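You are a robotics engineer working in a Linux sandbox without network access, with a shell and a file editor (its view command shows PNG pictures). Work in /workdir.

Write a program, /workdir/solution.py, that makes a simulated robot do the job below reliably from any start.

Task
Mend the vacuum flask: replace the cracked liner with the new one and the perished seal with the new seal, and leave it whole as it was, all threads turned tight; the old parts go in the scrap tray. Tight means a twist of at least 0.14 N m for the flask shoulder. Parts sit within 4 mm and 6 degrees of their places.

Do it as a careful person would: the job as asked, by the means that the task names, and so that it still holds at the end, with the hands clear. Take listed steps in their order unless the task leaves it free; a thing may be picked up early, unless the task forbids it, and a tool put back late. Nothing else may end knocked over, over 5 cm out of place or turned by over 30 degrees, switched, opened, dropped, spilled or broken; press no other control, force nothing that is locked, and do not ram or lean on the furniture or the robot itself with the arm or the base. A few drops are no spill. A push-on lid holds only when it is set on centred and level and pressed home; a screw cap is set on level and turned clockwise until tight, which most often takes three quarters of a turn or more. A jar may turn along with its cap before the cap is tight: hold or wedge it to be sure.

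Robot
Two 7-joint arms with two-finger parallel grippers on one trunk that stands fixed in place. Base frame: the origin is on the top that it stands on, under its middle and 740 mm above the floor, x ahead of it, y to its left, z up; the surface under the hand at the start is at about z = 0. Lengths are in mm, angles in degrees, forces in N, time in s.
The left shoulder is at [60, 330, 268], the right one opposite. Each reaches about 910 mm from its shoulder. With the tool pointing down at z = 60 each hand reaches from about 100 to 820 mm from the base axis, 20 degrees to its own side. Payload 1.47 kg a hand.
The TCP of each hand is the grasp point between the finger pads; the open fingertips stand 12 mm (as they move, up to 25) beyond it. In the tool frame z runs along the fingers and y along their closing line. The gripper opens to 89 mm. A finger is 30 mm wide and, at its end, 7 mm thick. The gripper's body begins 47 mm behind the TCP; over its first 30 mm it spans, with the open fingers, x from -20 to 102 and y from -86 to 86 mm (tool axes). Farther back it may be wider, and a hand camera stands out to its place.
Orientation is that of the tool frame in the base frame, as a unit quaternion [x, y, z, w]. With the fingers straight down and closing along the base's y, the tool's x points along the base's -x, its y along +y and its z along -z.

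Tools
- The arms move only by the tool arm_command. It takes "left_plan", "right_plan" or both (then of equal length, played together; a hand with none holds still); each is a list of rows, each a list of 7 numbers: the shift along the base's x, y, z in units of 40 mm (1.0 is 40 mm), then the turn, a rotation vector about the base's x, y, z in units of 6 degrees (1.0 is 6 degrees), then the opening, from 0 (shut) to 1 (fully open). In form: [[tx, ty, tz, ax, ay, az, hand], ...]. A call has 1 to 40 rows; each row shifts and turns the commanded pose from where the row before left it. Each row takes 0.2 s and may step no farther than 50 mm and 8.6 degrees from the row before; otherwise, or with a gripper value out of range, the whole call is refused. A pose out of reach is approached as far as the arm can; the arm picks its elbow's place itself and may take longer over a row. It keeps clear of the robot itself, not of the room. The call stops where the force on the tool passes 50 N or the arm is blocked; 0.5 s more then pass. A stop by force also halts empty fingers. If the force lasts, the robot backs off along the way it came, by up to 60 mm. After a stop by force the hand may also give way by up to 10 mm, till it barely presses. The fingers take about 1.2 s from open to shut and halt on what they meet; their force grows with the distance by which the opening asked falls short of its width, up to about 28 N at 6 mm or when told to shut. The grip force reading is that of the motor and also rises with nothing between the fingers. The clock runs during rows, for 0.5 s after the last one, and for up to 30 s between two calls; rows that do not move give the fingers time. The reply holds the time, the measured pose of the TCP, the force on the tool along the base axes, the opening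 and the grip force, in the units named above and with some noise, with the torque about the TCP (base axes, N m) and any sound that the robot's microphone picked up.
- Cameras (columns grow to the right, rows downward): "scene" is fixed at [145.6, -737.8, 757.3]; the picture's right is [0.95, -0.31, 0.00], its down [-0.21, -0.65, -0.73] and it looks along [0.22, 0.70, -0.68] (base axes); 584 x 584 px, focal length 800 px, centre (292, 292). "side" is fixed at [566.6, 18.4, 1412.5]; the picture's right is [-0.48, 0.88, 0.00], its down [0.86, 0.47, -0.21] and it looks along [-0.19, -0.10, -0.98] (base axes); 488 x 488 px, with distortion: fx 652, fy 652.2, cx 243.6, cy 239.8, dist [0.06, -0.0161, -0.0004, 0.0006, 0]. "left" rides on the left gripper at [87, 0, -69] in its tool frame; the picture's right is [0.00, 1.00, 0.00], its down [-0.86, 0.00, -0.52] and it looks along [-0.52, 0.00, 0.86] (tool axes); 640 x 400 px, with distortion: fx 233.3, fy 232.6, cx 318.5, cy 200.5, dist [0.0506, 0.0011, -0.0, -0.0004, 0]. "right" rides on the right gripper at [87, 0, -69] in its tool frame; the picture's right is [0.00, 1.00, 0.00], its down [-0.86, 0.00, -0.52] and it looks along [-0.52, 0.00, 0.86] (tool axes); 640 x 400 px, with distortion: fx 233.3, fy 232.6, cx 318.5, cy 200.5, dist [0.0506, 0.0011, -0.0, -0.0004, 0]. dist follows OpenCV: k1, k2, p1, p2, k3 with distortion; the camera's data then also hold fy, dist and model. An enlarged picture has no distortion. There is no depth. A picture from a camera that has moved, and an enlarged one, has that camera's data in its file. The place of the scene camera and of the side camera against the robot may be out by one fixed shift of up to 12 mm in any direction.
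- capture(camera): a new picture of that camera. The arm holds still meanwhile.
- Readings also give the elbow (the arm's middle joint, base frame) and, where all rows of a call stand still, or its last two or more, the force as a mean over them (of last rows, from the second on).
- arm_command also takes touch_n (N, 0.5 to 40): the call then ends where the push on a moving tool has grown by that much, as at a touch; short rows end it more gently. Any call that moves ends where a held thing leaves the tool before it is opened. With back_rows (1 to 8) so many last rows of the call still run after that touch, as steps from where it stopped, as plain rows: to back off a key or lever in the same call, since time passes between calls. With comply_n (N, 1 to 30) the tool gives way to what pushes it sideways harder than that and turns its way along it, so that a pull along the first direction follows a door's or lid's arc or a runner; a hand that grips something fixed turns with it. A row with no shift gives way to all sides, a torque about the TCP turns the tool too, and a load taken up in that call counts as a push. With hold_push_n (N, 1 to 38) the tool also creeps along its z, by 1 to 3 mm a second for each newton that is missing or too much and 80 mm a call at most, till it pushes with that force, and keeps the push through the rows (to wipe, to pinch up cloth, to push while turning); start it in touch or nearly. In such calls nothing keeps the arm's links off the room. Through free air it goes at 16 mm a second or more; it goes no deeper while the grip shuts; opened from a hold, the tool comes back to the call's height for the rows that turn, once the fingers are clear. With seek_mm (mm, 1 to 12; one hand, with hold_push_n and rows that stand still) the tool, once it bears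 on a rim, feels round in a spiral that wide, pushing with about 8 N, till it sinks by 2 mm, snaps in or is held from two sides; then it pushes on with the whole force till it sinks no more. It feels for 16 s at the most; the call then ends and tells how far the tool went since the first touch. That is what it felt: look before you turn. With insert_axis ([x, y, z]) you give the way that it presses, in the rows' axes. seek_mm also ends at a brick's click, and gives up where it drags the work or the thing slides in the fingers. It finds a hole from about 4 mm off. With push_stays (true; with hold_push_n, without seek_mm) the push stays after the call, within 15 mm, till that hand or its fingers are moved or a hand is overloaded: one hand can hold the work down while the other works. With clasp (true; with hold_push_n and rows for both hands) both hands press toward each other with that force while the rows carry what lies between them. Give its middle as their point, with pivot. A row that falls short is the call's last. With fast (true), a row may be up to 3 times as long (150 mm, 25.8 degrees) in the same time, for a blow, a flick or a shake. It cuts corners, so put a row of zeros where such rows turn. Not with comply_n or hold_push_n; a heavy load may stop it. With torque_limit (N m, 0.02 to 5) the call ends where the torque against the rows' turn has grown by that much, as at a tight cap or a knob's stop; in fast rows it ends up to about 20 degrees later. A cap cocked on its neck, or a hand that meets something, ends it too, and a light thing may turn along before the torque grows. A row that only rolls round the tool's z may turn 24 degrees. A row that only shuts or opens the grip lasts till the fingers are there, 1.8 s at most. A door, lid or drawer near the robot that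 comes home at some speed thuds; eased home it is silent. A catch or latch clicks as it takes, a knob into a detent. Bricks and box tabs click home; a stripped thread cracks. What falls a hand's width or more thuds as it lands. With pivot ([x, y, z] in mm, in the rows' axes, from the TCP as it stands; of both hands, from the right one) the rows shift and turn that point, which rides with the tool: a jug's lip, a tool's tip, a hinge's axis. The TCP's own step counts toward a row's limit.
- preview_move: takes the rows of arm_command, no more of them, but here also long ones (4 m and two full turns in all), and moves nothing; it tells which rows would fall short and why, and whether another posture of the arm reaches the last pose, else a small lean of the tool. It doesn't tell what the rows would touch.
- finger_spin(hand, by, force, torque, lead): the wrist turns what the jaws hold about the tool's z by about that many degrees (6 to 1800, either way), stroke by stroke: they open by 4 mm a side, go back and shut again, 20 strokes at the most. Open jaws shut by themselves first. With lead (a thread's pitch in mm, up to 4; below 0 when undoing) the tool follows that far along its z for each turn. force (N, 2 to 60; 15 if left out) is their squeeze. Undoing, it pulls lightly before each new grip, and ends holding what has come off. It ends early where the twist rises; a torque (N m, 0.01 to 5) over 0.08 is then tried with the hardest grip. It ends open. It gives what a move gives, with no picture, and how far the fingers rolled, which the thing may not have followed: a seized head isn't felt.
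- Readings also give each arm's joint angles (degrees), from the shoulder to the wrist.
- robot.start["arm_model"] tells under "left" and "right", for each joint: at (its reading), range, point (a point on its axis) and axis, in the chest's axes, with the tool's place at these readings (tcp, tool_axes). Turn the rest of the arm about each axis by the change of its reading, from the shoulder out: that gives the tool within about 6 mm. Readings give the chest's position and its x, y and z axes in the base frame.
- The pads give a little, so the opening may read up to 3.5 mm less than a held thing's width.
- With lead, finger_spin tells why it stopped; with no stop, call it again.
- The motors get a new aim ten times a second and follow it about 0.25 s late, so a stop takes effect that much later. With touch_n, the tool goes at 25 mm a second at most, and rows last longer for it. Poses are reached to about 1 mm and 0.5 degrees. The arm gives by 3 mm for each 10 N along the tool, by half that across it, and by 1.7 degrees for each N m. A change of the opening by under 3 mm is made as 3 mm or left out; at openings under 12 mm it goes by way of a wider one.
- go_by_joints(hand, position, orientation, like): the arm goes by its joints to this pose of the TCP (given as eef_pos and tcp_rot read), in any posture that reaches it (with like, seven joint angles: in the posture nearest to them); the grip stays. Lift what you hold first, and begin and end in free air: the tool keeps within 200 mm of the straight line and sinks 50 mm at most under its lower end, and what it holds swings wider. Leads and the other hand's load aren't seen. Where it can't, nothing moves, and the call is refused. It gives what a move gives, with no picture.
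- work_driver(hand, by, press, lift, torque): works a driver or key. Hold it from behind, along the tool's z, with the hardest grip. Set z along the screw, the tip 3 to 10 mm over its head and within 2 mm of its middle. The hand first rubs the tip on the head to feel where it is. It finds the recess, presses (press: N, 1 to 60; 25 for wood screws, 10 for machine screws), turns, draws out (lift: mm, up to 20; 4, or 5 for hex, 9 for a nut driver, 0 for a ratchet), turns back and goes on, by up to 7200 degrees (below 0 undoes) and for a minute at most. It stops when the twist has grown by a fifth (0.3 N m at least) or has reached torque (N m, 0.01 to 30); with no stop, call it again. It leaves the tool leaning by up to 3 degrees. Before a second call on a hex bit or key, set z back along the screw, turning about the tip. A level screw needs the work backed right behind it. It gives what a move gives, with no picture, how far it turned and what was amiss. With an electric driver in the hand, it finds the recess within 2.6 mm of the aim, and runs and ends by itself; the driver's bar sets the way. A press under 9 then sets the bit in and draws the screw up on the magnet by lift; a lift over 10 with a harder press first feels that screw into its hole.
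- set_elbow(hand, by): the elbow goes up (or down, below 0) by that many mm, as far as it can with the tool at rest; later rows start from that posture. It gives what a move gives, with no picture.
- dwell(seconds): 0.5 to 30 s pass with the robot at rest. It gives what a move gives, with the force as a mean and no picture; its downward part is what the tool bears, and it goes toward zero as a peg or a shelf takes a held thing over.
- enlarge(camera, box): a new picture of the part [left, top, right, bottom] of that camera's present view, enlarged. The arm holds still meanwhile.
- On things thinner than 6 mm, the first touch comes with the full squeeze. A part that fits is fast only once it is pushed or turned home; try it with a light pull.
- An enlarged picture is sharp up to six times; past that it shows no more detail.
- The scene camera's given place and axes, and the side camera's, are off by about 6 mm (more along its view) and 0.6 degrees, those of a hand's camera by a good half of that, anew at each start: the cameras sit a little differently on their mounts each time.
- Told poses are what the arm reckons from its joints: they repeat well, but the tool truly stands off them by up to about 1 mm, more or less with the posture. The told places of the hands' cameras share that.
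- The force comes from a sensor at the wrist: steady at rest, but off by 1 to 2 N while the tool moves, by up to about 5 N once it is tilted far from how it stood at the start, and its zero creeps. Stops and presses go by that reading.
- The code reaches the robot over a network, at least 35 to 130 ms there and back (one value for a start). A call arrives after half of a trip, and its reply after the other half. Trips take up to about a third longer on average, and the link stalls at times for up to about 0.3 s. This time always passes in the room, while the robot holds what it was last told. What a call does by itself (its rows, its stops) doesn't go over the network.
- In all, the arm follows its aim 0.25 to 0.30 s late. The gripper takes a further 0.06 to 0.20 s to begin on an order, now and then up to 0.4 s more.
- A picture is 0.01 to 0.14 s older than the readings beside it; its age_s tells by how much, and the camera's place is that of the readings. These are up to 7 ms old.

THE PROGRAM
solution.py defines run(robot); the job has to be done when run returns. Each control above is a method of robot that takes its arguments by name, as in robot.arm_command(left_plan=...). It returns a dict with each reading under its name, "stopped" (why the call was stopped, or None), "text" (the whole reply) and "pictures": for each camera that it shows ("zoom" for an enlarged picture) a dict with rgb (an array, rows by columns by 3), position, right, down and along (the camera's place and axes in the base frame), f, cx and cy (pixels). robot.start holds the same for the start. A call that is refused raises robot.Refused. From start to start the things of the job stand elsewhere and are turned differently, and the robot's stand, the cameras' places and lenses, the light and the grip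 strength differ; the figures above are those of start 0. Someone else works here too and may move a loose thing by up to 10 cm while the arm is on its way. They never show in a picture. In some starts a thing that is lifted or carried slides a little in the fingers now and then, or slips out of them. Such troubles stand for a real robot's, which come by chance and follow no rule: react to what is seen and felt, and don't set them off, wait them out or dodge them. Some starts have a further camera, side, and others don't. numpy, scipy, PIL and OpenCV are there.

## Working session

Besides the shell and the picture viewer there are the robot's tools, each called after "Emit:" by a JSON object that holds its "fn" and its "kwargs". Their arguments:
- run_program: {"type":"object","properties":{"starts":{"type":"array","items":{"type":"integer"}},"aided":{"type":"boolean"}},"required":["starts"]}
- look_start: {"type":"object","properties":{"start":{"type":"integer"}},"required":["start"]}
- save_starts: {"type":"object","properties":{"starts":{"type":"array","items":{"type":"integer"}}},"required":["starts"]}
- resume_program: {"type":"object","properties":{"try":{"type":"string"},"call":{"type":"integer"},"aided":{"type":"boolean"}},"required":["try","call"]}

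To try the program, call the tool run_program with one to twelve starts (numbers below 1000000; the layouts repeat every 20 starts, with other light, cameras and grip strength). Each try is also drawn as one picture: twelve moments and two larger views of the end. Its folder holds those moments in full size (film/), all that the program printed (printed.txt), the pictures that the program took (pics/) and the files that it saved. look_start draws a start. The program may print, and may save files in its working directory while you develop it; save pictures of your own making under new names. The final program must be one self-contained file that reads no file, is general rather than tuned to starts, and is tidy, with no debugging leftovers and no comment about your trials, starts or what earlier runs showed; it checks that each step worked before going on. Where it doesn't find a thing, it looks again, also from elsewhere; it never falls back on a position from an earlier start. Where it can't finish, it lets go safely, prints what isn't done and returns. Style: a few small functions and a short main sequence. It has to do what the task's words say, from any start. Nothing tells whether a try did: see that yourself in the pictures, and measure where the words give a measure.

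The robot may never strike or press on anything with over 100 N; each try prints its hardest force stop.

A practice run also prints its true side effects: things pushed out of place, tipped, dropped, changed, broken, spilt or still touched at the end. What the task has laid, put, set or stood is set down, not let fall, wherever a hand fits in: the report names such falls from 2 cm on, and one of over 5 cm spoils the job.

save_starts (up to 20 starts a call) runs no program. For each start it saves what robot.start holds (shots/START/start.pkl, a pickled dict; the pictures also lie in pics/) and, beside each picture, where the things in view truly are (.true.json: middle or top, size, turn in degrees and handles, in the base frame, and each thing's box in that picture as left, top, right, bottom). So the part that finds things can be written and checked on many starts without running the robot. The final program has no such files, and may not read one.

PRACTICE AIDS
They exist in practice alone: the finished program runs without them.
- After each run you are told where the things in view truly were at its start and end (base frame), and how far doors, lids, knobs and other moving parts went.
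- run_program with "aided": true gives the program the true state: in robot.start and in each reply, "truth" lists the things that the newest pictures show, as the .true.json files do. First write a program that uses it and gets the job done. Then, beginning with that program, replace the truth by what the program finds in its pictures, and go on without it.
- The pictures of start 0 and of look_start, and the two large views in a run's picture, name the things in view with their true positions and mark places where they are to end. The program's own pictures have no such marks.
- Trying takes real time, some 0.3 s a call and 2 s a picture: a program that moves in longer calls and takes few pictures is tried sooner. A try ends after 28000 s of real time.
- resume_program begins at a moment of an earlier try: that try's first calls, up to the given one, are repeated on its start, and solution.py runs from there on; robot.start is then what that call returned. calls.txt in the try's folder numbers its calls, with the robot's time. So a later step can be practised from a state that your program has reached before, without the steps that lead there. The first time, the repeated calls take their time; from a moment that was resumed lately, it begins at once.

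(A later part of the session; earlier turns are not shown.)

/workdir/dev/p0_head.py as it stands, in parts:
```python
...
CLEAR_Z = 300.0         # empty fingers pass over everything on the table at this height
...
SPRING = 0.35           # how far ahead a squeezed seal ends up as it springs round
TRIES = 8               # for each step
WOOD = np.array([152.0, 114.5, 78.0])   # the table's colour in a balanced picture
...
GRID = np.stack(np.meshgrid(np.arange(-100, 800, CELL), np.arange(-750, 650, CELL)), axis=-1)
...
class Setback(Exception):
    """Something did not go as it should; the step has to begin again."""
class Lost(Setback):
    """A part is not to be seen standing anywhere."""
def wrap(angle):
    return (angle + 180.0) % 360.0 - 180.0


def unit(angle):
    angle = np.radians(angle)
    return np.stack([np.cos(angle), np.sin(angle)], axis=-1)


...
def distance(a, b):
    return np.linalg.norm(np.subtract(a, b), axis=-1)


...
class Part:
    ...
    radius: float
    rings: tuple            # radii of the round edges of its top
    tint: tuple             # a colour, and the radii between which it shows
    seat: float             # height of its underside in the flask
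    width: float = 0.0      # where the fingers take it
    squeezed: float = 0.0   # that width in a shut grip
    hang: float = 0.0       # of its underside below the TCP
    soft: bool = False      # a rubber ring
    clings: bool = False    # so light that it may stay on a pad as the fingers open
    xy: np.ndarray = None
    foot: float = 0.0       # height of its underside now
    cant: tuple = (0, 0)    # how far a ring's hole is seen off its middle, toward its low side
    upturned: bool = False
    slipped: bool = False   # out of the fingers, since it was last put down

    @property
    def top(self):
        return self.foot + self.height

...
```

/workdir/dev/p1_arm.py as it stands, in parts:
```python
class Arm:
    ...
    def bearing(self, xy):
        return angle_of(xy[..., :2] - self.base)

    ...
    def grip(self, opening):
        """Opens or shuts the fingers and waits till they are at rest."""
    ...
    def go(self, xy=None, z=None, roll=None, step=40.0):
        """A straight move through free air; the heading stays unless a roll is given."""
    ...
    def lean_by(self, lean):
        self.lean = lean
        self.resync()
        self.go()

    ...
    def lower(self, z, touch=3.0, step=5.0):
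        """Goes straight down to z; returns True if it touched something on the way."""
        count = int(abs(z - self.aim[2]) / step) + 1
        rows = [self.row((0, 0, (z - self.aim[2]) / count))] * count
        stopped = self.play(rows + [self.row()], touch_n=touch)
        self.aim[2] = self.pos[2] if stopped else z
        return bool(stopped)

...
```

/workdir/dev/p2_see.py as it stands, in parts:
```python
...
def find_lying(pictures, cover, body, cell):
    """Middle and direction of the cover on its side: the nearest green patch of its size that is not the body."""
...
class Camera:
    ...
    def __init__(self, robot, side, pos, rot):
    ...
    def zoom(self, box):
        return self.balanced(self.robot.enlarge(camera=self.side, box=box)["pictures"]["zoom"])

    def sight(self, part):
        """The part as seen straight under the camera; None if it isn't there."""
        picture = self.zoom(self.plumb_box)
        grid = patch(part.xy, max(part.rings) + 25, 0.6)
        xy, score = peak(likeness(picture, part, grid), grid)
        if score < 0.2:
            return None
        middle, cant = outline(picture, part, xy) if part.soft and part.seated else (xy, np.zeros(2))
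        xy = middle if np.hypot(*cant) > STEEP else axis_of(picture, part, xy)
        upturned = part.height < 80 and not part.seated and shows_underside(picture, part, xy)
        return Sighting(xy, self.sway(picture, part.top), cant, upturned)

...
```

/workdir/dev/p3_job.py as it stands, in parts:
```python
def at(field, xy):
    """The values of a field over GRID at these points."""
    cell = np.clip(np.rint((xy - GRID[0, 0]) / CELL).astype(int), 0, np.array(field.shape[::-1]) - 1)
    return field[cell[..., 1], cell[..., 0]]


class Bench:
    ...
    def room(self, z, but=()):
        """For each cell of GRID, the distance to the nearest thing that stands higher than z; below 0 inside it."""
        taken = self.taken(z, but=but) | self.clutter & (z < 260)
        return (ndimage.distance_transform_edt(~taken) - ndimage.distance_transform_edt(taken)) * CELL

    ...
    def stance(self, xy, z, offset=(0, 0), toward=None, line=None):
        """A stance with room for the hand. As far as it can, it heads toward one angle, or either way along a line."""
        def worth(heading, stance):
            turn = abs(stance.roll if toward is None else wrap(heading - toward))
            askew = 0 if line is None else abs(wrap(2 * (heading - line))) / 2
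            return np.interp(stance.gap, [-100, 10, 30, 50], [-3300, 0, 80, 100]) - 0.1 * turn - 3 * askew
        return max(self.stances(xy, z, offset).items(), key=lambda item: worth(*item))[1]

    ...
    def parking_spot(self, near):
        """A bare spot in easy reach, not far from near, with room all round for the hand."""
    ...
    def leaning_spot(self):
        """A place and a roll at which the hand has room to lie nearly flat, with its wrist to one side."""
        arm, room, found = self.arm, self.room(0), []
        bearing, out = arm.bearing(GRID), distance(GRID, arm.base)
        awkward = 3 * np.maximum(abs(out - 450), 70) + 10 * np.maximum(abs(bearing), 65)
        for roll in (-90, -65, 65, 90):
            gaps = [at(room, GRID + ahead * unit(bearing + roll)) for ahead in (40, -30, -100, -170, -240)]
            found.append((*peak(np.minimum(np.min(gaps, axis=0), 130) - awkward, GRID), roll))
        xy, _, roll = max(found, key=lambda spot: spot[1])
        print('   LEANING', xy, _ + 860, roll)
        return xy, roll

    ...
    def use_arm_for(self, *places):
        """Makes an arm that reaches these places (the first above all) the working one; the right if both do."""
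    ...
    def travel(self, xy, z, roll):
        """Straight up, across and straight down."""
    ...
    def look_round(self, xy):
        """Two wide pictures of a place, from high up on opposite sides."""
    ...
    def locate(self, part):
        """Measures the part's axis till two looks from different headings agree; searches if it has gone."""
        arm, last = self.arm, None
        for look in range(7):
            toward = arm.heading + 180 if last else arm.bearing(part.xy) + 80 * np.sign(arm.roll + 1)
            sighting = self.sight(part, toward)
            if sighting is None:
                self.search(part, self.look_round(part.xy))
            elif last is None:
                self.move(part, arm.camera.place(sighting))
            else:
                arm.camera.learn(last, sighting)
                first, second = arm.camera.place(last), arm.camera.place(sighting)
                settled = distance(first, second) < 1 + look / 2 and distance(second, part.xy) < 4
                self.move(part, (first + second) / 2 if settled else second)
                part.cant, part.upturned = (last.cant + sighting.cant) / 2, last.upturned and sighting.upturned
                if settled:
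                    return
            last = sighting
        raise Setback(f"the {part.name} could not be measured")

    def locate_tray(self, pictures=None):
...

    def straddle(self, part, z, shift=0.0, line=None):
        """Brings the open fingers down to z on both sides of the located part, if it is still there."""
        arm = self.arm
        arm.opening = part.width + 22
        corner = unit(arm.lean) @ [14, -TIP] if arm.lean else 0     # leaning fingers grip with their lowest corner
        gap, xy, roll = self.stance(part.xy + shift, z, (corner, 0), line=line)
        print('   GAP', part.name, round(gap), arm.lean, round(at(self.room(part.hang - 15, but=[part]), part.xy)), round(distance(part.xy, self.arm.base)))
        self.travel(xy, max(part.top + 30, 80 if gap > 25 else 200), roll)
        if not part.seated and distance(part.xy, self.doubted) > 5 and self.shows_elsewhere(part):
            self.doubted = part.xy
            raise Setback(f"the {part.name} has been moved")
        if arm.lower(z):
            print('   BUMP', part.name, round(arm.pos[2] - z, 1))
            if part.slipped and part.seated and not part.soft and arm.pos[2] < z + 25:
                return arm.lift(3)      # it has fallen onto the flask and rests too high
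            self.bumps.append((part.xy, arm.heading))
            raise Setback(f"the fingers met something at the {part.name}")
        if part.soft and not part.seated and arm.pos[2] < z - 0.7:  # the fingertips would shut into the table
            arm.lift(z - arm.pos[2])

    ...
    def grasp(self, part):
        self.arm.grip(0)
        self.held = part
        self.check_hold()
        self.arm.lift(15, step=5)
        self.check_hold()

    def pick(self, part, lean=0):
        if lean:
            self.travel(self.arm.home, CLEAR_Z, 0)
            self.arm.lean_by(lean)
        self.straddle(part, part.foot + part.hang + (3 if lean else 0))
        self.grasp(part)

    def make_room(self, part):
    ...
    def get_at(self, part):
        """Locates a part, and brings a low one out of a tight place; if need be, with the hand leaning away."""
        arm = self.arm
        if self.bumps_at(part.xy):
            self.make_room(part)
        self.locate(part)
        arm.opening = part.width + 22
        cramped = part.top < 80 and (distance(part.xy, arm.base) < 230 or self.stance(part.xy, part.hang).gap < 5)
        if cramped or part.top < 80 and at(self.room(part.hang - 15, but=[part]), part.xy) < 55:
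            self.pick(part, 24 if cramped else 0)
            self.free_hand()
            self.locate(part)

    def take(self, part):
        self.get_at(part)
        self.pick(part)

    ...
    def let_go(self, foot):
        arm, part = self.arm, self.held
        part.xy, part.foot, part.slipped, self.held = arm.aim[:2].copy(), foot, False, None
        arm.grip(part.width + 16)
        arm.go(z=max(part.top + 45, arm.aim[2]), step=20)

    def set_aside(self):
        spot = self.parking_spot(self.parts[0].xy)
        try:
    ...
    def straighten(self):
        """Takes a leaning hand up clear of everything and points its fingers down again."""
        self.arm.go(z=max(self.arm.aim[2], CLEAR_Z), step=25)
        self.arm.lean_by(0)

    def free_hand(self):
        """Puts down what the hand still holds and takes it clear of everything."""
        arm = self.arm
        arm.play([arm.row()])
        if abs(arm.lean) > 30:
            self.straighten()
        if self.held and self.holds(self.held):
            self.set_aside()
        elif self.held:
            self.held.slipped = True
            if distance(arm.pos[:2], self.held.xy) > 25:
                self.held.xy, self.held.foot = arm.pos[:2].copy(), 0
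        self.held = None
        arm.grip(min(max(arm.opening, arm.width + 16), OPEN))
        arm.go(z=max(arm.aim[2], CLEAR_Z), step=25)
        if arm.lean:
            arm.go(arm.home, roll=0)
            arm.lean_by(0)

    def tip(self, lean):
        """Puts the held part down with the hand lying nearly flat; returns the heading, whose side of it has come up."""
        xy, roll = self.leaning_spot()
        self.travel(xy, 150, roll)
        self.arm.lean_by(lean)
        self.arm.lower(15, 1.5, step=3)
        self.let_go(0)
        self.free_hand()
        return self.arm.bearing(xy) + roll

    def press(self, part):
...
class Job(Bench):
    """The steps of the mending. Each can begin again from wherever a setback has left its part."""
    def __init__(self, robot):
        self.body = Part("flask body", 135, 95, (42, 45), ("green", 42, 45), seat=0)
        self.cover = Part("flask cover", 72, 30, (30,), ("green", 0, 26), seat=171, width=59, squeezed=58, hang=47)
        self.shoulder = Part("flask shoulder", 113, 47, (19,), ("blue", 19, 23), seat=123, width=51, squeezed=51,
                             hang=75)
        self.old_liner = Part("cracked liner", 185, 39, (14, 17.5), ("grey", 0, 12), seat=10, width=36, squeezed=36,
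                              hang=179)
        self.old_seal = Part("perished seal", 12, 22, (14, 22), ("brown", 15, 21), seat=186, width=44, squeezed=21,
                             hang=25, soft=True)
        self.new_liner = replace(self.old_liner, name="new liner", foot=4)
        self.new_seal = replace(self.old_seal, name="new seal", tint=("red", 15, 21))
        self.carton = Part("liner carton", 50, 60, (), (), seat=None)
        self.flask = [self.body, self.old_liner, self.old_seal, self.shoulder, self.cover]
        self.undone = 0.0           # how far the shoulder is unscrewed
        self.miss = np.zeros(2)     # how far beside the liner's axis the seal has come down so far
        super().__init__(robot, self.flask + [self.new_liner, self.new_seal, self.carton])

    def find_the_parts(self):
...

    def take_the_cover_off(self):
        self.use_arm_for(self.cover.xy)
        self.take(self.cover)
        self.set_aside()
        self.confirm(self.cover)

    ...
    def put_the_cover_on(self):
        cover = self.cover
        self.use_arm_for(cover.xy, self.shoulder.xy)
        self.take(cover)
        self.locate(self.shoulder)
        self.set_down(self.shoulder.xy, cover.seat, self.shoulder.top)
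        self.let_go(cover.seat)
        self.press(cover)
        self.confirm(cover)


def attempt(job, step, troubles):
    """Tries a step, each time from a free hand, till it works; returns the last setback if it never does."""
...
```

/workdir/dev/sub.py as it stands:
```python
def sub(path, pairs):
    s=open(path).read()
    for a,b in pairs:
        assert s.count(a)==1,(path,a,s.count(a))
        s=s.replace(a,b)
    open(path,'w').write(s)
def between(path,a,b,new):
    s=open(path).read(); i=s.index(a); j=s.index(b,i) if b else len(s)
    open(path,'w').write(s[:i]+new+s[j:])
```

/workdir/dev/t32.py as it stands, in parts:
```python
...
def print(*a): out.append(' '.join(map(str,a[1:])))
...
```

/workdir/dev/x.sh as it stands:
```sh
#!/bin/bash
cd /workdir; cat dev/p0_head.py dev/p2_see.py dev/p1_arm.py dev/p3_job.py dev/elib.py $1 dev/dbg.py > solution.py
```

```bash
cd /workdir && python - <<'EOF'
import sys; sys.path.insert(0,'dev')
from sub import sub
sub('dev/p0_head.py',[
('''    clings: bool = False    # so light that it may stay on a pad as the fingers open
''','''    clings: bool = False    # so light that it may stay on a pad as the fingers open
    faintest: float = 0.2   # the least likeness at which it counts as seen standing
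'''),
])
sub('dev/p2_see.py',[
('''        if score < 0.2:
            return None
''','''        if score < part.faintest:
            return None
'''),
])
sub('dev/p3_job.py',[
('''        if score < 0.2:
            raise Setback(f"the {part.name} was not found")
''','''        if score < part.faintest:
            raise Lost(f"the {part.name} was not found")
'''),
('''        raise Setback(f"the {part.name} could not be measured")
''','''        raise Lost(f"the {part.name} could not be measured")
'''),
('''    def straddle(self, part, z, shift=0.0, line=None):
''','''    def straddle(self, part, z, shift=0.0, toward=None, line=None):
'''),
('''z, (corner, 0), line=line)
''','''z, (corner, 0), toward, line)
'''),
('''        cramped = part.top < 80 and (distance(part.xy, arm.base) < 230 or self.stance(part.xy, part.hang).gap < 5)
        if cramped or part.top < 80 and at(self.room(part.hang - 15, but=[part]), part.xy) < 55:
            self.pick(part, 24 if cramped else 0)
''','''        out = distance(part.xy, arm.base)
        cramped = part.top < 80 and (out < 230 or self.stance(part.xy, part.hang).gap < 5)
        if cramped or part.top < 80 and at(self.room(part.hang - 15, but=[part]), part.xy) < 55:
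            self.pick(part, cramped * np.interp(out, [100, 145], [36, 24]))
'''),
('''        arm.grip(part.width + 16)
        arm.go(z=max(part.top + 45, arm.aim[2]), step=20)
''','''        arm.grip(part.width + 16)
        if part.clings:
            arm.lower(arm.aim[2] - 12)  # wipes it off against what it stands on
        arm.go(z=max(part.top + 45, arm.aim[2]), step=20)
'''),
('''        """Puts the held part down with the hand lying nearly flat; returns the heading, whose side of it has come up."""
''','''        """Puts the held part down with the hand lying nearly flat; returns the heading to which its bottom points."""
'''),
('''("green", 0, 26), seat=171, width=59, squeezed=58, hang=47)
''','''("green", 0, 26), seat=171, width=59, squeezed=58, hang=47,
                          clings=True, faintest=0.3)
'''),
('''        super().__init__(robot, self.flask''','''        self.closed_end = None      # where that end of the cover points, once it has been tipped on to its side
        super().__init__(robot, self.flask'''),
('''    def take_the_cover_off(self):
        self.use_arm_for(self.cover.xy)
        self.take(self.cover)
''','''    def pick_lying(self, cover):
        """Takes the cover from where it lies on its side; what points ahead then comes up when it is tipped."""
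        camera = self.arm.camera
        cover.xy, cover.foot = find_lying(self.look_round(cover.xy), cover, self.body, 5)[0], 0
        if self.sight(cover, self.arm.heading):
            raise Setback("the flask cover has been moved")
        cover.xy, axis = find_lying([camera.zoom(camera.plumb_box)], cover, self.body, 1)
        self.doubted = cover.xy
        self.straddle(cover, cover.radius + 6, toward=self.closed_end, line=axis)
        self.grasp(cover)

    def take_the_cover(self):
        """Takes the cover. One that has fallen over is tipped by a quarter turn instead, as often as it takes."""
        try:
            self.take(self.cover)
            if not self.cover.upturned:
                return
        except Lost:
            self.pick_lying(self.cover)
        self.closed_end = self.tip(-75)
        raise Setback("the flask cover had fallen over")

    def take_the_cover_off(self):
        self.use_arm_for(self.cover.xy)
        self.take_the_cover()
'''),
('''        self.take(cover)
        self.locate(self.shoulder)
''','''        self.take_the_cover()
        self.locate(self.shoulder)
'''),
])
EOF
cat > dev/e32.py <<'EOF'


def run(robot):
    troubles = (Setback, robot.Refused)
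    job = Job(robot); job.find_the_parts(); job.take_the_cover_off()
    arm, cover = job.arm, job.cover
    rng = np.random.default_rng(int(abs(robot.start['right_eef_pos'][0]) * 10))
    for k in range(2):
        job.take_the_cover()
        spot = job.parking_spot(job.body.xy + rng.uniform(-250, 250, 2))
        job.travel(spot, 200, rng.uniform(-100, 100)); arm.lean_by(rng.choice([-60, -45, 24]))
        arm.grip(85); cover.xy = spot; job.free_hand()
        job.look_round(spot); t = robot.T['flask cover']
        print('>> dropped', np.round(t['centre'][:2] - spot), t['centre'], t['tilt'])
        bad = attempt(job, job.put_the_cover_on, troubles)
        t = robot.T['flask cover']; print('>> after', bad, t['centre'], t['tilt'])
        if bad: break
        if k == 0 and attempt(job, job.take_the_cover_off, troubles): break
    job.free_hand()
EOF
dev/x.sh dev/e32.py
```

```text
(no output)
```

Emit:
{"fn": "run_program", "kwargs": {"starts": [4,5,7,8,9,10,11,12,15,16], "aided": true}}

```text
start 4: the program ran to its end; ended at 770 s after 368 calls; force stops 0; side effects: none; picture: runs/098_start4/film.png
truly, at the start (base frame, mm): flask body middle [282.0, 94.0, 68.0], turned -149.0 degrees; new liner middle [475.0, -156.0, 96.0], turned -82.0 degrees; new seal middle [188.0, -211.0, 6.0], turned -66.0 degrees; flask cover middle [304.0, 108.0, 207.0], turned -149.0 degrees; flask shoulder middle [304.0, 108.0, 166.0], turned -149.0 degrees; scrap tray top [333.0, 300.0, 4.0], turned 90.0 degrees; scrap tray middle [333.0, 300.0, 18.0], turned -90.0 degrees; flask leaflet middle [587.0, 203.0, 133.0], turned -93.0 degrees; liner carton middle [475.0, -156.0, 25.0], turned -82.0 degrees
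truly, at the end (base frame, mm): flask body middle [282.0, 94.0, 68.0], turned -149.0 degrees; new liner middle [475.0, -156.0, 96.0], turned -82.0 degrees; new seal middle [188.0, -211.0, 6.0], turned -66.0 degrees; pouring ring middle [304.0, 108.0, 211.0], turned -149.0 degrees; cork stopper middle [304.0, 108.0, 207.0], turned -149.0 degrees; flask cover middle [408.0, -491.0, 36.0], turned -83.0 degrees; flask shoulder middle [304.0, 108.0, 166.0], turned -149.0 degrees; scrap tray top [333.0, 300.0, 4.0], turned 90.0 degrees; spares carton middle [633.0, -430.0, 60.0], turned -86.0 degrees; liner carton middle [475.0, -156.0, 25.0], turned -82.0 degrees
>> dropped [ 72. -72.] [377.0, -172.0, 36.0] 180
Setback: the flask cover had fallen over.
Setback: the flask cover had fallen over.
Setback: the flask cover had fallen over.
Setback: the flask cover had fallen over.
Setback: the flask cover had fallen over.
Setback: the flask cover had fallen over.
Setback: the flask cover had fallen over.
Setback: the flask cover had fallen over.
>> after the flask cover had fallen over [403.0, -501.0, 29.0] 90

start 5: the program ran to its end; ended at 787 s after 385 calls; force stops 0; side effects: none; picture: runs/098_start5/film.png
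truly, at the start (base frame, mm): flask body middle [118.0, -40.0, 68.0], turned -96.0 degrees; new liner middle [255.0, -245.0, 96.0], turned -117.0 degrees; new seal middle [370.0, -31.0, 6.0], turned -67.0 degrees; flask cover middle [121.0, -15.0, 207.0], turned -96.0 degrees; flask shoulder middle [121.0, -15.0, 166.0], turned -96.0 degrees; scrap tray top [283.0, 250.0, 4.0], turned 90.0 degrees; scrap tray middle [283.0, 250.0, 18.0], turned -90.0 degrees; flask leaflet middle [543.0, 111.0, 133.0], turned -95.0 degrees
truly, at the end (base frame, mm): flask body middle [123.0, -42.0, 68.0], turned -91.0 degrees; new liner middle [255.0, -245.0, 96.0], turned -117.0 degrees; new seal middle [370.0, -31.0, 6.0], turned -67.0 degrees; flask cover middle [123.0, -17.0, 207.0], turned -104.0 degrees; flask shoulder middle [124.0, -17.0, 166.0], turned -91.0 degrees; scrap tray top [283.0, 250.0, 4.0], turned 90.0 degrees; liner carton middle [255.0, -245.0, 25.0], turned -117.0 degrees
>> dropped [-65.  99.] [390.0, -111.0, 29.0] 90
Setback: the flask cover had fallen over.
Setback: the flask cover had fallen over.
Setback: the flask cover had fallen over.
>> after None [122.0, -17.0, 207.0] 0
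>> dropped [100.  40.] [400.0, 110.0, 36.0] 180
Setback: the flask cover had fallen over.
Setback: the flask cover had fallen over.
>> after None [123.0, -17.0, 207.0] 0

start 7: the program ran to its end; ended at 535 s after 279 calls; force stops 0; side effects: none; picture: runs/098_start7/film.png
truly, at the start (base frame, mm): flask body middle [258.0, -64.0, 68.0], turned -69.0 degrees; new liner middle [497.0, -381.0, 96.0], turned -103.0 degrees; new seal middle [424.0, -229.0, 6.0], turned 75.0 degrees; flask cover middle [249.0, -40.0, 207.0], turned -69.0 degrees; flask shoulder middle [249.0, -40.0, 166.0], turned -69.0 degrees; scrap tray top [383.0, 150.0, 4.0], turned 90.0 degrees; scrap tray middle [383.0, 150.0, 18.0], turned -90.0 degrees; flask leaflet middle [634.0, -16.0, 133.0], turned -83.0 degrees
truly, at the end (base frame, mm): flask body middle [255.0, -66.0, 68.0], turned -72.0 degrees; new liner middle [497.0, -381.0, 96.0], turned -103.0 degrees; new seal middle [424.0, -229.0, 6.0], turned 75.0 degrees; pouring ring middle [247.0, -41.0, 211.0], turned -74.0 degrees; cork stopper middle [247.0, -42.0, 207.0], turned -74.0 degrees; flask cover middle [384.0, -530.0, 36.0], turned -25.0 degrees; flask shoulder middle [247.0, -42.0, 166.0], turned -72.0 degrees; scrap tray top [383.0, 150.0, 4.0], turned 90.0 degrees; liner carton middle [497.0, -381.0, 25.0], turned -103.0 degrees; spares carton middle [683.0, -580.0, 60.0], turned -86.0 degrees
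>> dropped [-118.   17.] [322.0, -83.0, 36.0] 180
Setback: the fingers met something at the flask cover.
Setback: the fingers met something at the flask cover.
Setback: the fingers met something at the flask cover.
Setback: the fingers met something at the flask cover.
Setback: the fingers met something at the flask cover.
Setback: the fingers met something at the flask cover.
Setback: the flask cover had fallen over.
Setback: the flask cover had fallen over.
>> after the flask cover had fallen over [387.0, -522.0, 29.0] 90

start 8: the program ran to its end; ended at 509 s after 416 calls; force stops 0; side effects: none; picture: runs/098_start8/film.png
truly, at the start (base frame, mm): flask body middle [356.0, 4.0, 68.0], turned -145.0 degrees; new liner middle [368.0, -280.0, 96.0], turned -68.0 degrees; new seal middle [426.0, -170.0, 6.0], turned -54.0 degrees; flask cover middle [377.0, 18.0, 207.0], turned -145.0 degrees; flask shoulder middle [377.0, 18.0, 166.0], turned -145.0 degrees; scrap tray top [383.0, 250.0, 4.0], turned 90.0 degrees; scrap tray middle [383.0, 250.0, 18.0], turned -90.0 degrees
truly, at the end (base frame, mm): flask body middle [356.0, 4.0, 68.0], turned -145.0 degrees; new liner middle [368.0, -280.0, 96.0], turned -68.0 degrees; new seal middle [426.0, -170.0, 6.0], turned -54.0 degrees; pouring ring middle [377.0, 18.0, 211.0], turned -145.0 degrees; cork stopper middle [377.0, 18.0, 207.0], turned -145.0 degrees; flask cover middle [120.0, 152.0, 29.0], turned 6.0 degrees; flask shoulder middle [377.0, 18.0, 166.0], turned -145.0 degrees; scrap tray top [383.0, 250.0, 4.0], turned 90.0 degrees; scrap tray middle [383.0, 250.0, 18.0], turned -90.0 degrees
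>> dropped [-50. 102.] [120.0, 152.0, 29.0] 90
Setback: the right arm does not reach [117. 152.].
Setback: the left arm does not reach [120. 156.].
Setback: the left arm does not reach [120. 156.].
Setback: the left arm does not reach [120. 156.].
Setback: the left arm does not reach [120. 156.].
Setback: the left arm does not reach [120. 156.].
Setback: the left arm does not reach [120. 156.].
Setback: the left arm does not reach [120. 156.].
>> after the left arm does not reach [120. 156.] [120.0, 152.0, 29.0] 90

start 9: the program ran to its end; ended at 578 s after 293 calls; force stops 0; side effects: none; picture: runs/098_start9/film.png
truly, at the start (base frame, mm): flask body middle [431.0, 71.0, 68.0], turned -90.0 degrees; new liner middle [518.0, -179.0, 96.0], turned -114.0 degrees; new seal middle [406.0, -49.0, 6.0], turned 46.0 degrees; flask cover middle [431.0, 96.0, 207.0], turned -90.0 degrees; flask shoulder middle [431.0, 96.0, 166.0], turned -90.0 degrees; scrap tray top [383.0, 350.0, 4.0], turned 90.0 degrees; liner carton middle [518.0, -179.0, 25.0], turned -114.0 degrees
truly, at the end (base frame, mm): flask body middle [431.0, 71.0, 68.0], turned -91.0 degrees; new liner middle [518.0, -179.0, 96.0], turned -114.0 degrees; new seal middle [406.0, -49.0, 6.0], turned 46.0 degrees; flask cover middle [431.0, 96.0, 207.0], turned 49.0 degrees; flask shoulder middle [431.0, 96.0, 166.0], turned -91.0 degrees; scrap tray top [383.0, 350.0, 4.0], turned 90.0 degrees; flask leaflet middle [632.0, 182.0, 133.0], turned -90.0 degrees; liner carton middle [518.0, -179.0, 25.0], turned -114.0 degrees
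>> dropped [  38. -194.] [263.0, -119.0, 36.0] 0
>> after None [431.0, 95.0, 207.0] 0
>> dropped [101. -24.] [326.0, 51.0, 36.0] 180
Setback: the flask cover had fallen over.
Setback: the flask cover had fallen over.
>> after None [431.0, 96.0, 207.0] 0

start 10: the program ran to its end; ended at 628 s after 315 calls; force stops 0; side effects: none; picture: runs/098_start10/film.png
truly, at the start (base frame, mm): flask body middle [315.0, 77.0, 68.0], turned -48.0 degrees; new liner middle [474.0, -163.0, 96.0], turned -120.0 degrees; new seal middle [476.0, 110.0, 6.0], turned -42.0 degrees; flask cover middle [298.0, 96.0, 207.0], turned -48.0 degrees; flask shoulder middle [298.0, 96.0, 166.0], turned -48.0 degrees; scrap tray top [383.0, 350.0, 4.0], turned 90.0 degrees; scrap tray middle [383.0, 350.0, 18.0], turned -90.0 degrees; liner carton middle [474.0, -163.0, 25.0], turned -120.0 degrees; flask leaflet middle [635.0, 298.0, 133.0], turned -85.0 degrees
truly, at the end (base frame, mm): flask body middle [315.0, 77.0, 68.0], turned -48.0 degrees; new liner middle [470.0, -161.0, 96.0], turned -123.0 degrees; new seal middle [476.0, 110.0, 6.0], turned -42.0 degrees; pouring ring middle [298.0, 96.0, 211.0], turned -48.0 degrees; cork stopper middle [298.0, 96.0, 207.0], turned -48.0 degrees; flask cover middle [520.0, -443.0, 36.0], turned 66.0 degrees; flask shoulder middle [298.0, 96.0, 166.0], turned -48.0 degrees; scrap tray top [383.0, 350.0, 4.0], turned 90.0 degrees; spares carton middle [694.0, -377.0, 60.0], turned -86.0 degrees; liner carton middle [470.0, -161.0, 25.0], turned -123.0 degrees
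>> dropped [-32.  15.] [273.0, -95.0, 36.0] 180
Setback: the right hand was held up on its way (stopped in row 9 (right hand): the held thing left the tool; the commanded pose is now the measured one).
Setback: the right hand was held up on its way (stopped in row 15 (right hand): the held thing left the tool; the commanded pose is now the measured one).
Setback: the flask cover had fallen over.
Setback: the fingers met something at the flask cover.
Setback: the fingers met something at the flask cover.
Setback: the flask cover had fallen over.
Setback: the flask cover had fallen over.
Setback: the flask cover had fallen over.
>> after the flask cover had fallen over [538.0, -398.0, 29.0] 90

start 11: the program ran to its end; ended at 305 s after 211 calls; force stops 0; side effects: none; picture: runs/098_start11/film.png
truly, at the start (base frame, mm): flask body middle [386.0, -223.0, 68.0], turned -94.0 degrees; new liner middle [519.0, -374.0, 96.0], turned -52.0 degrees; new seal middle [393.0, -413.0, 6.0], turned -67.0 degrees; flask cover middle [387.0, -198.0, 207.0], turned -94.0 degrees; flask shoulder middle [387.0, -198.0, 166.0], turned -94.0 degrees; scrap tray top [383.0, 150.0, 4.0], turned 90.0 degrees; scrap tray middle [383.0, 150.0, 18.0], turned -90.0 degrees; liner carton middle [519.0, -374.0, 25.0], turned -52.0 degrees
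truly, at the end (base frame, mm): flask body middle [386.0, -223.0, 68.0], turned -94.0 degrees; new liner middle [519.0, -374.0, 96.0], turned -52.0 degrees; new seal middle [393.0, -413.0, 6.0], turned -67.0 degrees; pouring ring middle [387.0, -198.0, 211.0], turned -94.0 degrees; cork stopper middle [387.0, -198.0, 207.0], turned -94.0 degrees; flask cover middle [40.0, -190.0, 29.0], turned 125.0 degrees; flask shoulder middle [387.0, -198.0, 166.0], turned -94.0 degrees; scrap tray top [383.0, 150.0, 4.0], turned 90.0 degrees
>> dropped [-210. -150.] [40.0, -190.0, 29.0] 90
Setback: the right arm does not reach [  33. -196.].
Setback: the right arm does not reach [  33. -196.].
Setback: the right arm does not reach [  33. -196.].
Setback: the right arm does not reach [  33. -196.].
Setback: the right arm does not reach [  34. -196.].
Setback: the right arm does not reach [  33. -196.].
Setback: the right arm does not reach [  33. -196.].
Setback: the right arm does not reach [  33. -196.].
>> after the right arm does not reach [  33. -196.] [40.0, -190.0, 29.0] 90

start 12: the program ran to its end; ended at 831 s after 408 calls; force stops 0; side effects: none; picture: runs/098_start12/film.png
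truly, at the start (base frame, mm): flask body middle [349.0, -80.0, 68.0], turned -110.0 degrees; new liner middle [530.0, -273.0, 96.0], turned -89.0 degrees; new seal middle [374.0, -228.0, 6.0], turned 31.0 degrees; flask cover middle [357.0, -56.0, 207.0], turned -110.0 degrees; flask shoulder middle [357.0, -56.0, 166.0], turned -110.0 degrees; scrap tray top [383.0, 250.0, 4.0], turned 90.0 degrees; scrap tray middle [383.0, 250.0, 18.0], turned -90.0 degrees; flask leaflet middle [642.0, 239.0, 133.0], turned -84.0 degrees
truly, at the end (base frame, mm): flask body middle [349.0, -80.0, 68.0], turned -110.0 degrees; new liner middle [530.0, -273.0, 96.0], turned -89.0 degrees; new seal middle [374.0, -228.0, 6.0], turned 31.0 degrees; flask cover middle [358.0, -56.0, 207.0], turned -153.0 degrees; flask shoulder middle [357.0, -56.0, 166.0], turned -110.0 degrees; scrap tray top [383.0, 250.0, 4.0], turned 90.0 degrees
>> dropped [  6. -52.] [186.0, 3.0, 29.0] 90
Setback: the flask cover had fallen over.
Setback: the flask cover has been moved.
Setback: the flask cover had fallen over.
Setback: the flask cover had fallen over.
>> after None [358.0, -56.0, 207.0] 0
>> dropped [-9. 31.] [376.0, -344.0, 29.0] 90
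Setback: the flask cover had fallen over.
Setback: the flask cover had fallen over.
Setback: the flask cover had fallen over.
>> after None [358.0, -56.0, 207.0] 0

start 15: the program ran to its end; ended at 747 s after 371 calls; force stops 0; side effects: none; picture: runs/098_start15/film.png
truly, at the start (base frame, mm): flask body middle [273.0, -32.0, 68.0], turned -65.0 degrees; new liner middle [420.0, -300.0, 96.0], turned -127.0 degrees; new seal middle [315.0, -181.0, 6.0], turned -11.0 degrees; flask cover middle [262.0, -9.0, 207.0], turned -65.0 degrees; flask shoulder middle [262.0, -9.0, 166.0], turned -65.0 degrees; scrap tray top [383.0, 250.0, 4.0], turned 90.0 degrees; liner carton middle [420.0, -300.0, 25.0], turned -127.0 degrees
truly, at the end (base frame, mm): flask body middle [272.0, -32.0, 68.0], turned -66.0 degrees; new liner middle [420.0, -300.0, 96.0], turned -127.0 degrees; new seal middle [315.0, -181.0, 6.0], turned -11.0 degrees; pouring ring middle [261.0, -9.0, 211.0], turned -66.0 degrees; cork stopper middle [261.0, -9.0, 207.0], turned -66.0 degrees; flask cover middle [579.0, -260.0, 29.0], turned 33.0 degrees; flask shoulder middle [261.0, -9.0, 166.0], turned -66.0 degrees; scrap tray top [383.0, 250.0, 4.0], turned 90.0 degrees; liner carton middle [420.0, -300.0, 25.0], turned -127.0 degrees; spares carton middle [683.0, -480.0, 60.0], turned -86.0 degrees; flask leaflet middle [662.0, 105.0, 133.0], turned -91.0 degrees
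>> dropped [-109. -117.] [346.0, -52.0, 36.0] 180
Setback: the fingers met something at the flask cover.
Setback: the right hand was held up on its way (stopped in row 11 (right hand): the held thing left the tool; the commanded pose is now the measured one).
Setback: the flask cover had fallen over.
Setback: the flask cover had fallen over.
Setback: the flask cover had fallen over.
Setback: the flask cover had fallen over.
Setback: the flask cover had fallen over.
Setback: the flask cover had fallen over.
>> after the flask cover had fallen over [571.0, -262.0, 36.0] 180

start 16: the program ran to its end; ended at 469 s after 361 calls; force stops 0; side effects: none; picture: runs/098_start16/film.png
truly, at the start (base frame, mm): flask body middle [303.0, -57.0, 68.0], turned -105.0 degrees; new liner middle [546.0, -155.0, 96.0], turned -89.0 degrees; new seal middle [408.0, -263.0, 6.0], turned -164.0 degrees; flask cover middle [309.0, -33.0, 207.0], turned -105.0 degrees; flask shoulder middle [309.0, -33.0, 166.0], turned -105.0 degrees; scrap tray top [383.0, 250.0, 4.0], turned 90.0 degrees; liner carton middle [546.0, -155.0, 25.0], turned -89.0 degrees
truly, at the end (base frame, mm): flask body middle [303.0, -57.0, 68.0], turned -105.0 degrees; new liner middle [546.0, -155.0, 96.0], turned -89.0 degrees; new seal middle [408.0, -263.0, 6.0], turned -164.0 degrees; pouring ring middle [309.0, -33.0, 211.0], turned -105.0 degrees; cork stopper middle [309.0, -33.0, 207.0], turned -105.0 degrees; flask cover middle [201.0, 201.0, 29.0], turned -21.0 degrees; flask shoulder middle [309.0, -33.0, 166.0], turned -105.0 degrees; scrap tray top [383.0, 250.0, 4.0], turned 90.0 degrees; scrap tray middle [383.0, 250.0, 18.0], turned -90.0 degrees
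>> dropped [ 66. 166.] [201.0, 201.0, 29.0] 90
Setback: the right arm does not reach [198. 200.].
Setback: the left arm does not reach [203. 201.].
Setback: the left arm does not reach [203. 201.].
Setback: the left arm does not reach [203. 201.].
Setback: the left arm does not reach [202. 201.].
Setback: the left arm does not reach [203. 201.].
Setback: the left arm does not reach [202. 201.].
Setback: the left arm does not reach [203. 201.].
>> after the left arm does not reach [203. 201.] [201.0, 201.0, 29.0] 90
```

```bash
cd /workdir; for s in 4 15 10; do echo "== $s"; grep -E "LEANING|GAP|Setback|T flask cover|BUMP|T spares|T liner c|touch_n': 3.0.* g=0" runs/098_start$s/log.txt | sed -E "s/ F=.*//; s/^ +//; s/\{'touch_n': 3.0\}//; s/flask cover//; s/ \[[0-9.]+, [0-9.]+\]$//" | cut -c1-70 | sed -n 8,52p | tr '\n' '|'; echo; done
```

```text
== 4
T  [307.0, -98.0, 36.0] yaw -169.0 tilt 0|SIGHT  [306.02, -99.69] |SIGHT  [305.87, -99.36] |T spares carton [633.0, -430.0, 60.0] yaw -86.0 tilt 0|SIGHT  [305.99, -99.25] |GAP  49 0.0 115 337|40   85.7 r 13  p=[305.5, -99.4, 46.4] h=40|T  [377.0, -172.0, 36.0] yaw -110.0 tilt 180|SIGHT  [375.22, -173.22] |SIGHT  [375.29, -172.69] |GAP  10 0 40 352|72  151.8 r 32  p=[376.3, -173.4, 48.1] h=-30|82  170.1 r 4  p=[304.5, -99.7, 36.5] h=-50|T  [306.0, -99.0, 36.0] yaw -130.0 tilt 180|SIGHT  [304.58, -100.05] |SIGHT  [304.58, -99.68] |GAP  49 0 115 336|93  191.7 r 13  p=[304.4, -100.0, 46.1] h=40|LEANING [ 405. -495.] 66.70832032063163 -90|102  220.4 r 4  p=[405.0, -494.7, 31.8] h=-116|Setback: the  had fallen over.|T  [402.0, -500.0, 29.0] yaw 156.0 tilt 90 [-4.0, 63.0]|GAP  45 0 100 379|134  272.0 r 15  p=[397.3, -502.0, 36.1] h=70|LEANING [ 405. -495.] 66.70832032063163 -90|143  301.4 r 4  p=[405.0, -495.6, 31.2] h=-116|Setback: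 the  had fallen over.|T  [404.0, -497.0, 36.0] yaw -102.0 tilt 180|SIGHT  [402.81, -496.65] |SIGHT  [402.58, -496.81] |GAP  50 0 105 381|166  344.7 r 13  p=[402.0, -496.1, 46.8] h=60|LEANING [ 405. -495.] 66.70832032063163 -90|175  373.4 r 4  p=[405.3, -494.3, 32.2] h=-116|Setback: the  had fallen over.|T  [397.0, -494.0, 29.0] yaw -25.0 tilt 90 [-5.0, 62.0]|GAP  55 0 105 371|206  423.6 r 15  p=[392.5, -494.7, 36.7] h=60|LEANING [ 405. -495.] 66.70832032063163 -90|215  452.3 r 4  p=[405.0, -495.0, 32.4] h=-116|Setback: the  had fallen over.|T  [406.0, -494.0, 36.0] yaw -126.0 tilt 180|SIGHT  [404.38, -494.18] |SIGHT  [404.68, -493.95] |GAP  50 0 105 382|
== 15
T  [454.0, -95.0, 36.0] yaw -164.0 tilt 0|SIGHT  [454.35, -94.21] |SIGHT  [454.24, -94.25] |T spares carton [683.0, -480.0, 60.0] yaw -86.0 tilt 0|SIGHT  [453.2, -95.54] |GAP  56 0.0 115 459|42   89.2 r 13  p=[453.7, -95.5, 47.1] h=-40|T  [346.0, -52.0, 36.0] yaw -25.0 tilt 180|SIGHT  [345.23, -51.58] |SIGHT  [344.61, -52.23] |GAP  -25 24.0 -5 398|85  170.5 r 32  p=[342.6, -50.7, 116.7] h=-30|BUMP  66.7|Setback: the fingers met something at the .|SIGHT  [344.93, -52.01] |SIGHT  [344.98, -51.75] |GAP  -36 24.0 -5 398|102  207.1 r 32  p=[341.5, -52.5, 51.3] h=-0|112  225.7 r 4  p=[449.9, -99.5, 39.9] h=-30|T  [454.0, -102.0, 36.0] yaw -58.0 tilt 180|SIGHT  [453.2, -102.05] |SIGHT  [453.2, -102.01] |GAP  60 0 115 455|125  251.6 r 13  p=[452.7, -101.9, 47.2] h=-40|LEANING [ 570. -260.] 91.24143795447333 -65|Setback: the right hand was held up on its way (stopped in row 11 (rig|T  [413.0, 84.0, 29.0] yaw -46.0 tilt 90 [-12.0, 70.0]|GAP  30 0 79 540|185  355.6 r 15  p=[410.3, 81.1, 35.9] h=50|LEANING [ 570. -260.] 91.24143795447333 -65|194  385.0 r 4  p=[569.9, -260.2, 32.1] h=-58|Setback: the  had fallen over.|T  [571.0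, -260.0, 36.0] yaw -116.0 tilt 180|SIGHT  [570.15, -260.78] |SIGHT  [570.11, -260.51] |GAP  53 0 98 515|213  420.7 r 13  p=[569.6, -260.6, 46.7] h=0|LEANING [ 570. -260.] 91.24143795447333 -65|222  446.9 r 4  p=[570.4, -259.7, 31.8] h=-57|Setback: the  had fallen over.|T  [574.0, -265.0, 29.0] yaw -148.0 tilt 90 [-11.0, 69.0]|GAP  40 0 97 514|252  495.9 r 15  p=[570.4, -266.3, 36.1] h=120|LEANING [ 570. -260.] 91.24143795447333 -65|261  525.0 r 4  p=[570.6, -259.9, 33.1] h=-57|
== 10
30   68.6 r 4  p=[305.1, -109.9, 35.1] h=40|T  [306.0, -109.0, 36.0] yaw -63.0 tilt 0|SIGHT  [305.36, -108.71] |SIGHT  [305.16, -107.88] |T spares carton [683.0, -380.0, 60.0] yaw -86.0 tilt 0|SIGHT  [306.22, -108.56] |GAP  47 0.0 115 331|47   97.2 r 13  p=[305.2, -108.4, 46.5] h=40|T  [273.0, -95.0, 36.0] yaw -126.0 tilt 180|SIGHT  [271.9, -93.36] |SIGHT  [272.13, -94.17] |GAP  49 0 100 317|76  151.9 r 13  p=[272.2, -93.9, 46.6] h=-70|LEANING [ 525. -450.] 65.0 -90|Setback: the right hand was held up on its way (stopped in row 9 (righ|T  [534.0, -488.0, 36.0] yaw -169.0 tilt 180|SIGHT  [533.48, -488.03] |SIGHT  [533.87, -487.29] |GAP  15 0 65 499|104  215.2 r 32  p=[533.8, -487.4, 47.9] h=60|LEANING [ 525. -450.] 65.0 -90|Setback: the right hand was held up on its way (stopped in row 15 (rig|T  [502.0, -257.0, 29.0] yaw 120.0 tilt 90 [-12.0, 70.0]|GAP  10 0 40 452|137  283.5 r 34  p=[505.3, -256.3, 35.1] h=70|LEANING [ 525. -450.] 65.0 -90|146  307.3 r 4  p=[524.9, -449.5, 112.1] h=-107|Setback: the  had fallen over.|T  [525.0, -386.0, 29.0] yaw -2.0 tilt 90 [-1.0, 60.0]|T liner carton [470.0, -161.0, 25.0] yaw -123.0 tilt 0|GAP  30 0 91 472|179  363.9 r 15  p=[528.0, -385.4, 60.6] h=-100|BUMP  24.6|Setback: the fingers met something at the .|T spares carton [685.0, -380.0, 60.0] yaw -86.0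 tilt 0|GAP  30 0 91 472|202  400.6 r 15  p=[528.4, -385.5, 59.2] h=80|BUMP  23.2|Setback: the fingers met something at the .|SIGHT  [527.3, -378.79] |GAP  20 0 102 464|227  445.5 r 34  p=[520.2, -387.7, 35.0] h=-70|LEANING [ 525. -450.] 65.0 -90|236  467.5 r 4  p=[524.8, -449.8, 87.2] h=-105|Setback: the  had fallen over.|
```

```bash
cd /workdir && python - <<'EOF'
import sys; sys.path.insert(0,'dev')
from sub import sub
sub('dev/p0_head.py',[('TRIES = 8               # for each step','TRIES = 12              # for each step')])
sub('dev/p3_job.py',[
('''        """A stance with room for the hand. As far as it can, it heads toward one angle, or either way along a line."""
        def worth(heading, stance):
            turn = abs(stance.roll if toward is None else wrap(heading - toward))
            askew = 0 if line is None else abs(wrap(2 * (heading - line))) / 2
''','''        """A stance with room for the hand. As far as it can, it heads along a line and toward an angle."""
        def worth(heading, stance):
            turn = abs(stance.roll if toward is None else wrap(heading - toward))
            askew = 0 if line is None else abs(wrap(2 * (heading - line))) / 2 + 150 * (turn > 120)
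'''),
('''        arm, room, found = self.arm, self.room(0), []
''','''        arm, low, high, found = self.arm, self.room(0), self.room(40), []
'''),
('''            gaps = [at(room, GRID + ahead * unit(bearing + roll)) for ahead in (40, -30, -100, -170, -240)]
''','''            needs = ((low, 0, 70), (high, 70, 50), (high, -50, 85), (high, -120, 65), (high, -220, 65))
            gaps = [at(room, GRID + ahead * unit(bearing + roll)) - need for room, ahead, need in needs]
'''),
('''np.minimum(np.min(gaps, axis=0), 130) - awkward''','''np.minimum(np.min(gaps, axis=0), 50) - awkward'''),
('''            self.pick(part, cramped * np.interp(out, [100, 145], [36, 24]))
''','''            self.pick(part, cramped * self.lean_for(part))
'''),
('''        out = distance(part.xy, arm.base)
        cramped = part.top < 80 and (out < 230 or self.stance(part.xy, part.hang).gap < 5)
''','''        cramped = part.top < 80 and (distance(part.xy, arm.base) < 230 or self.stance(part.xy, part.hang).gap < 5)
'''),
('''    def pick(self, part, lean=0):
        if lean:
            self.travel(self.arm.home, CLEAR_Z, 0)
            self.arm.lean_by(lean)
        self.straddle(part, part.foot + part.hang + (3 if lean else 0))
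        self.grasp(part)
''','''    def lean_for(self, part):
        """A lean that keeps the wrist away from what stands by a low part, the arm's own foot included."""
        return np.interp(distance(part.xy, self.arm.base), [100, 190], [36, 24])

    def pick(self, part, lean=0, **heading):
        if lean:
            self.travel(self.arm.home, CLEAR_Z, 0)
            self.arm.lean_by(lean)
        self.straddle(part, part.foot + part.hang + (3 if lean else 0), **heading)
        self.grasp(part)
'''),
('''        if abs(arm.lean) > 30:
''','''        if abs(arm.lean) > 40:
'''),
('''    def tip(self, lean):
        """Puts the held part down with the hand lying nearly flat; returns the heading to which its bottom points."""
        xy, roll = self.leaning_spot()
        self.travel(xy, 150, roll)
        self.arm.lean_by(lean)
        self.arm.lower(15, 1.5, step=3)
        self.let_go(0)
        self.free_hand()
        return self.arm.bearing(xy) + roll
''','''    def tip(self, by):
        """Puts the held part down with the hand leaning back by so much from how it took it.
        Returns the heading, to which what was the part's bottom then points."""
        arm, lean, (xy, roll) = self.arm, self.arm.lean - by, self.leaning_spot()
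        self.straighten()
        self.travel(xy, 150, roll)
        arm.lean_by(lean)
        arm.lower(15, 1.5, step=3)
        self.let_go(0)
        self.free_hand()
        return arm.bearing(xy) + roll
'''),
('''        """Takes a leaning hand up clear of everything and points its fingers down again."""
        self.arm.go(z=max(self.arm.aim[2], CLEAR_Z), step=25)
''','''        """Takes a leaning hand up clear of everything and points its fingers down again."""
        self.arm.go(z=max(self.arm.aim[2], CLEAR_Z), step=25)
        if abs(self.arm.lean) < 40:
            self.arm.go(self.arm.home, roll=0, step=20)
'''),
('''        arm.go(z=max(arm.aim[2], CLEAR_Z), step=25)
        if arm.lean:
            arm.go(arm.home, roll=0)
            arm.lean_by(0)
''','''        arm.go(z=max(arm.aim[2], CLEAR_Z), step=25)
        if arm.lean:
            self.straighten()
'''),
('''        self.straighten()
        self.tip(-68)
''','''        self.tip(123)
'''),
('''        cover.xy, cover.foot = find_lying(self.look_round(cover.xy), cover, self.body, 5)[0], 0
''','''        cover.xy, cover.foot = find_lying(self.look_round(cover.xy), cover, self.body, 5)[0], 0
'''),
('''        self.doubted = cover.xy
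        self.straddle(cover, cover.radius + 6, toward=self.closed_end, line=axis)
        self.grasp(cover)
''','''        self.doubted, cover.foot = cover.xy, 2 * cover.radius - cover.height    # its top is lower by so much
        self.pick(cover, self.lean_for(cover), toward=self.closed_end, line=axis)
'''),
('''        try:
            self.take(self.cover)
            if not self.cover.upturned:
                return
        except Lost:
            self.pick_lying(self.cover)
        self.closed_end = self.tip(-75)
''','''        cover = self.cover
        try:
            self.get_at(cover)
            if not cover.upturned:
                return self.pick(cover)
            self.pick(cover, self.lean_for(cover))
        except Lost:
            self.pick_lying(cover)
        self.closed_end = self.tip(84)
'''),
])
EOF
grep -n "turn > 120" dev/p3_job.py; dev/x.sh dev/e32.py
```

```text
81:            askew = 0 if line is None else abs(wrap(2 * (heading - line))) / 2 + 150 * (turn > 120)
```

```bash
cd /workdir && python - <<'EOF'
import sys; sys.path.insert(0,'dev')
from sub import sub
sub('dev/p3_job.py',[
('''    def pick(self, part, lean=0, **heading):
''','''    def pick(self, part, lean=0, deeper=0, **heading):
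'''),
('''part.foot + part.hang + (3 if lean else 0), **heading)''','''part.foot + part.hang - deeper + (3 if lean else 0), **heading)'''),
('''        self.doubted, cover.foot = cover.xy, 2 * cover.radius - cover.height    # its top is lower by so much
        self.pick(cover, self.lean_for(cover), toward=self.closed_end, line=axis)
''','''        self.doubted = cover.xy
        self.pick(cover, self.lean_for(cover), deeper=14, toward=self.closed_end, line=axis)
'''),
('''        self.arm.go(z=max(self.arm.aim[2], CLEAR_Z), step=25)
        if abs(self.arm.lean) < 40:
            self.arm.go(self.arm.home, roll=0, step=20)
        self.arm.lean_by(0)
''','''        arm = self.arm
        arm.go(z=max(arm.aim[2], CLEAR_Z), step=25)
        if abs(arm.lean) < 40:
            self.travel(arm.home, CLEAR_Z, 0)
        arm.lean_by(0)
'''),
])
EOF
dev/x.sh dev/e32.py
```

```text
(no output)
```

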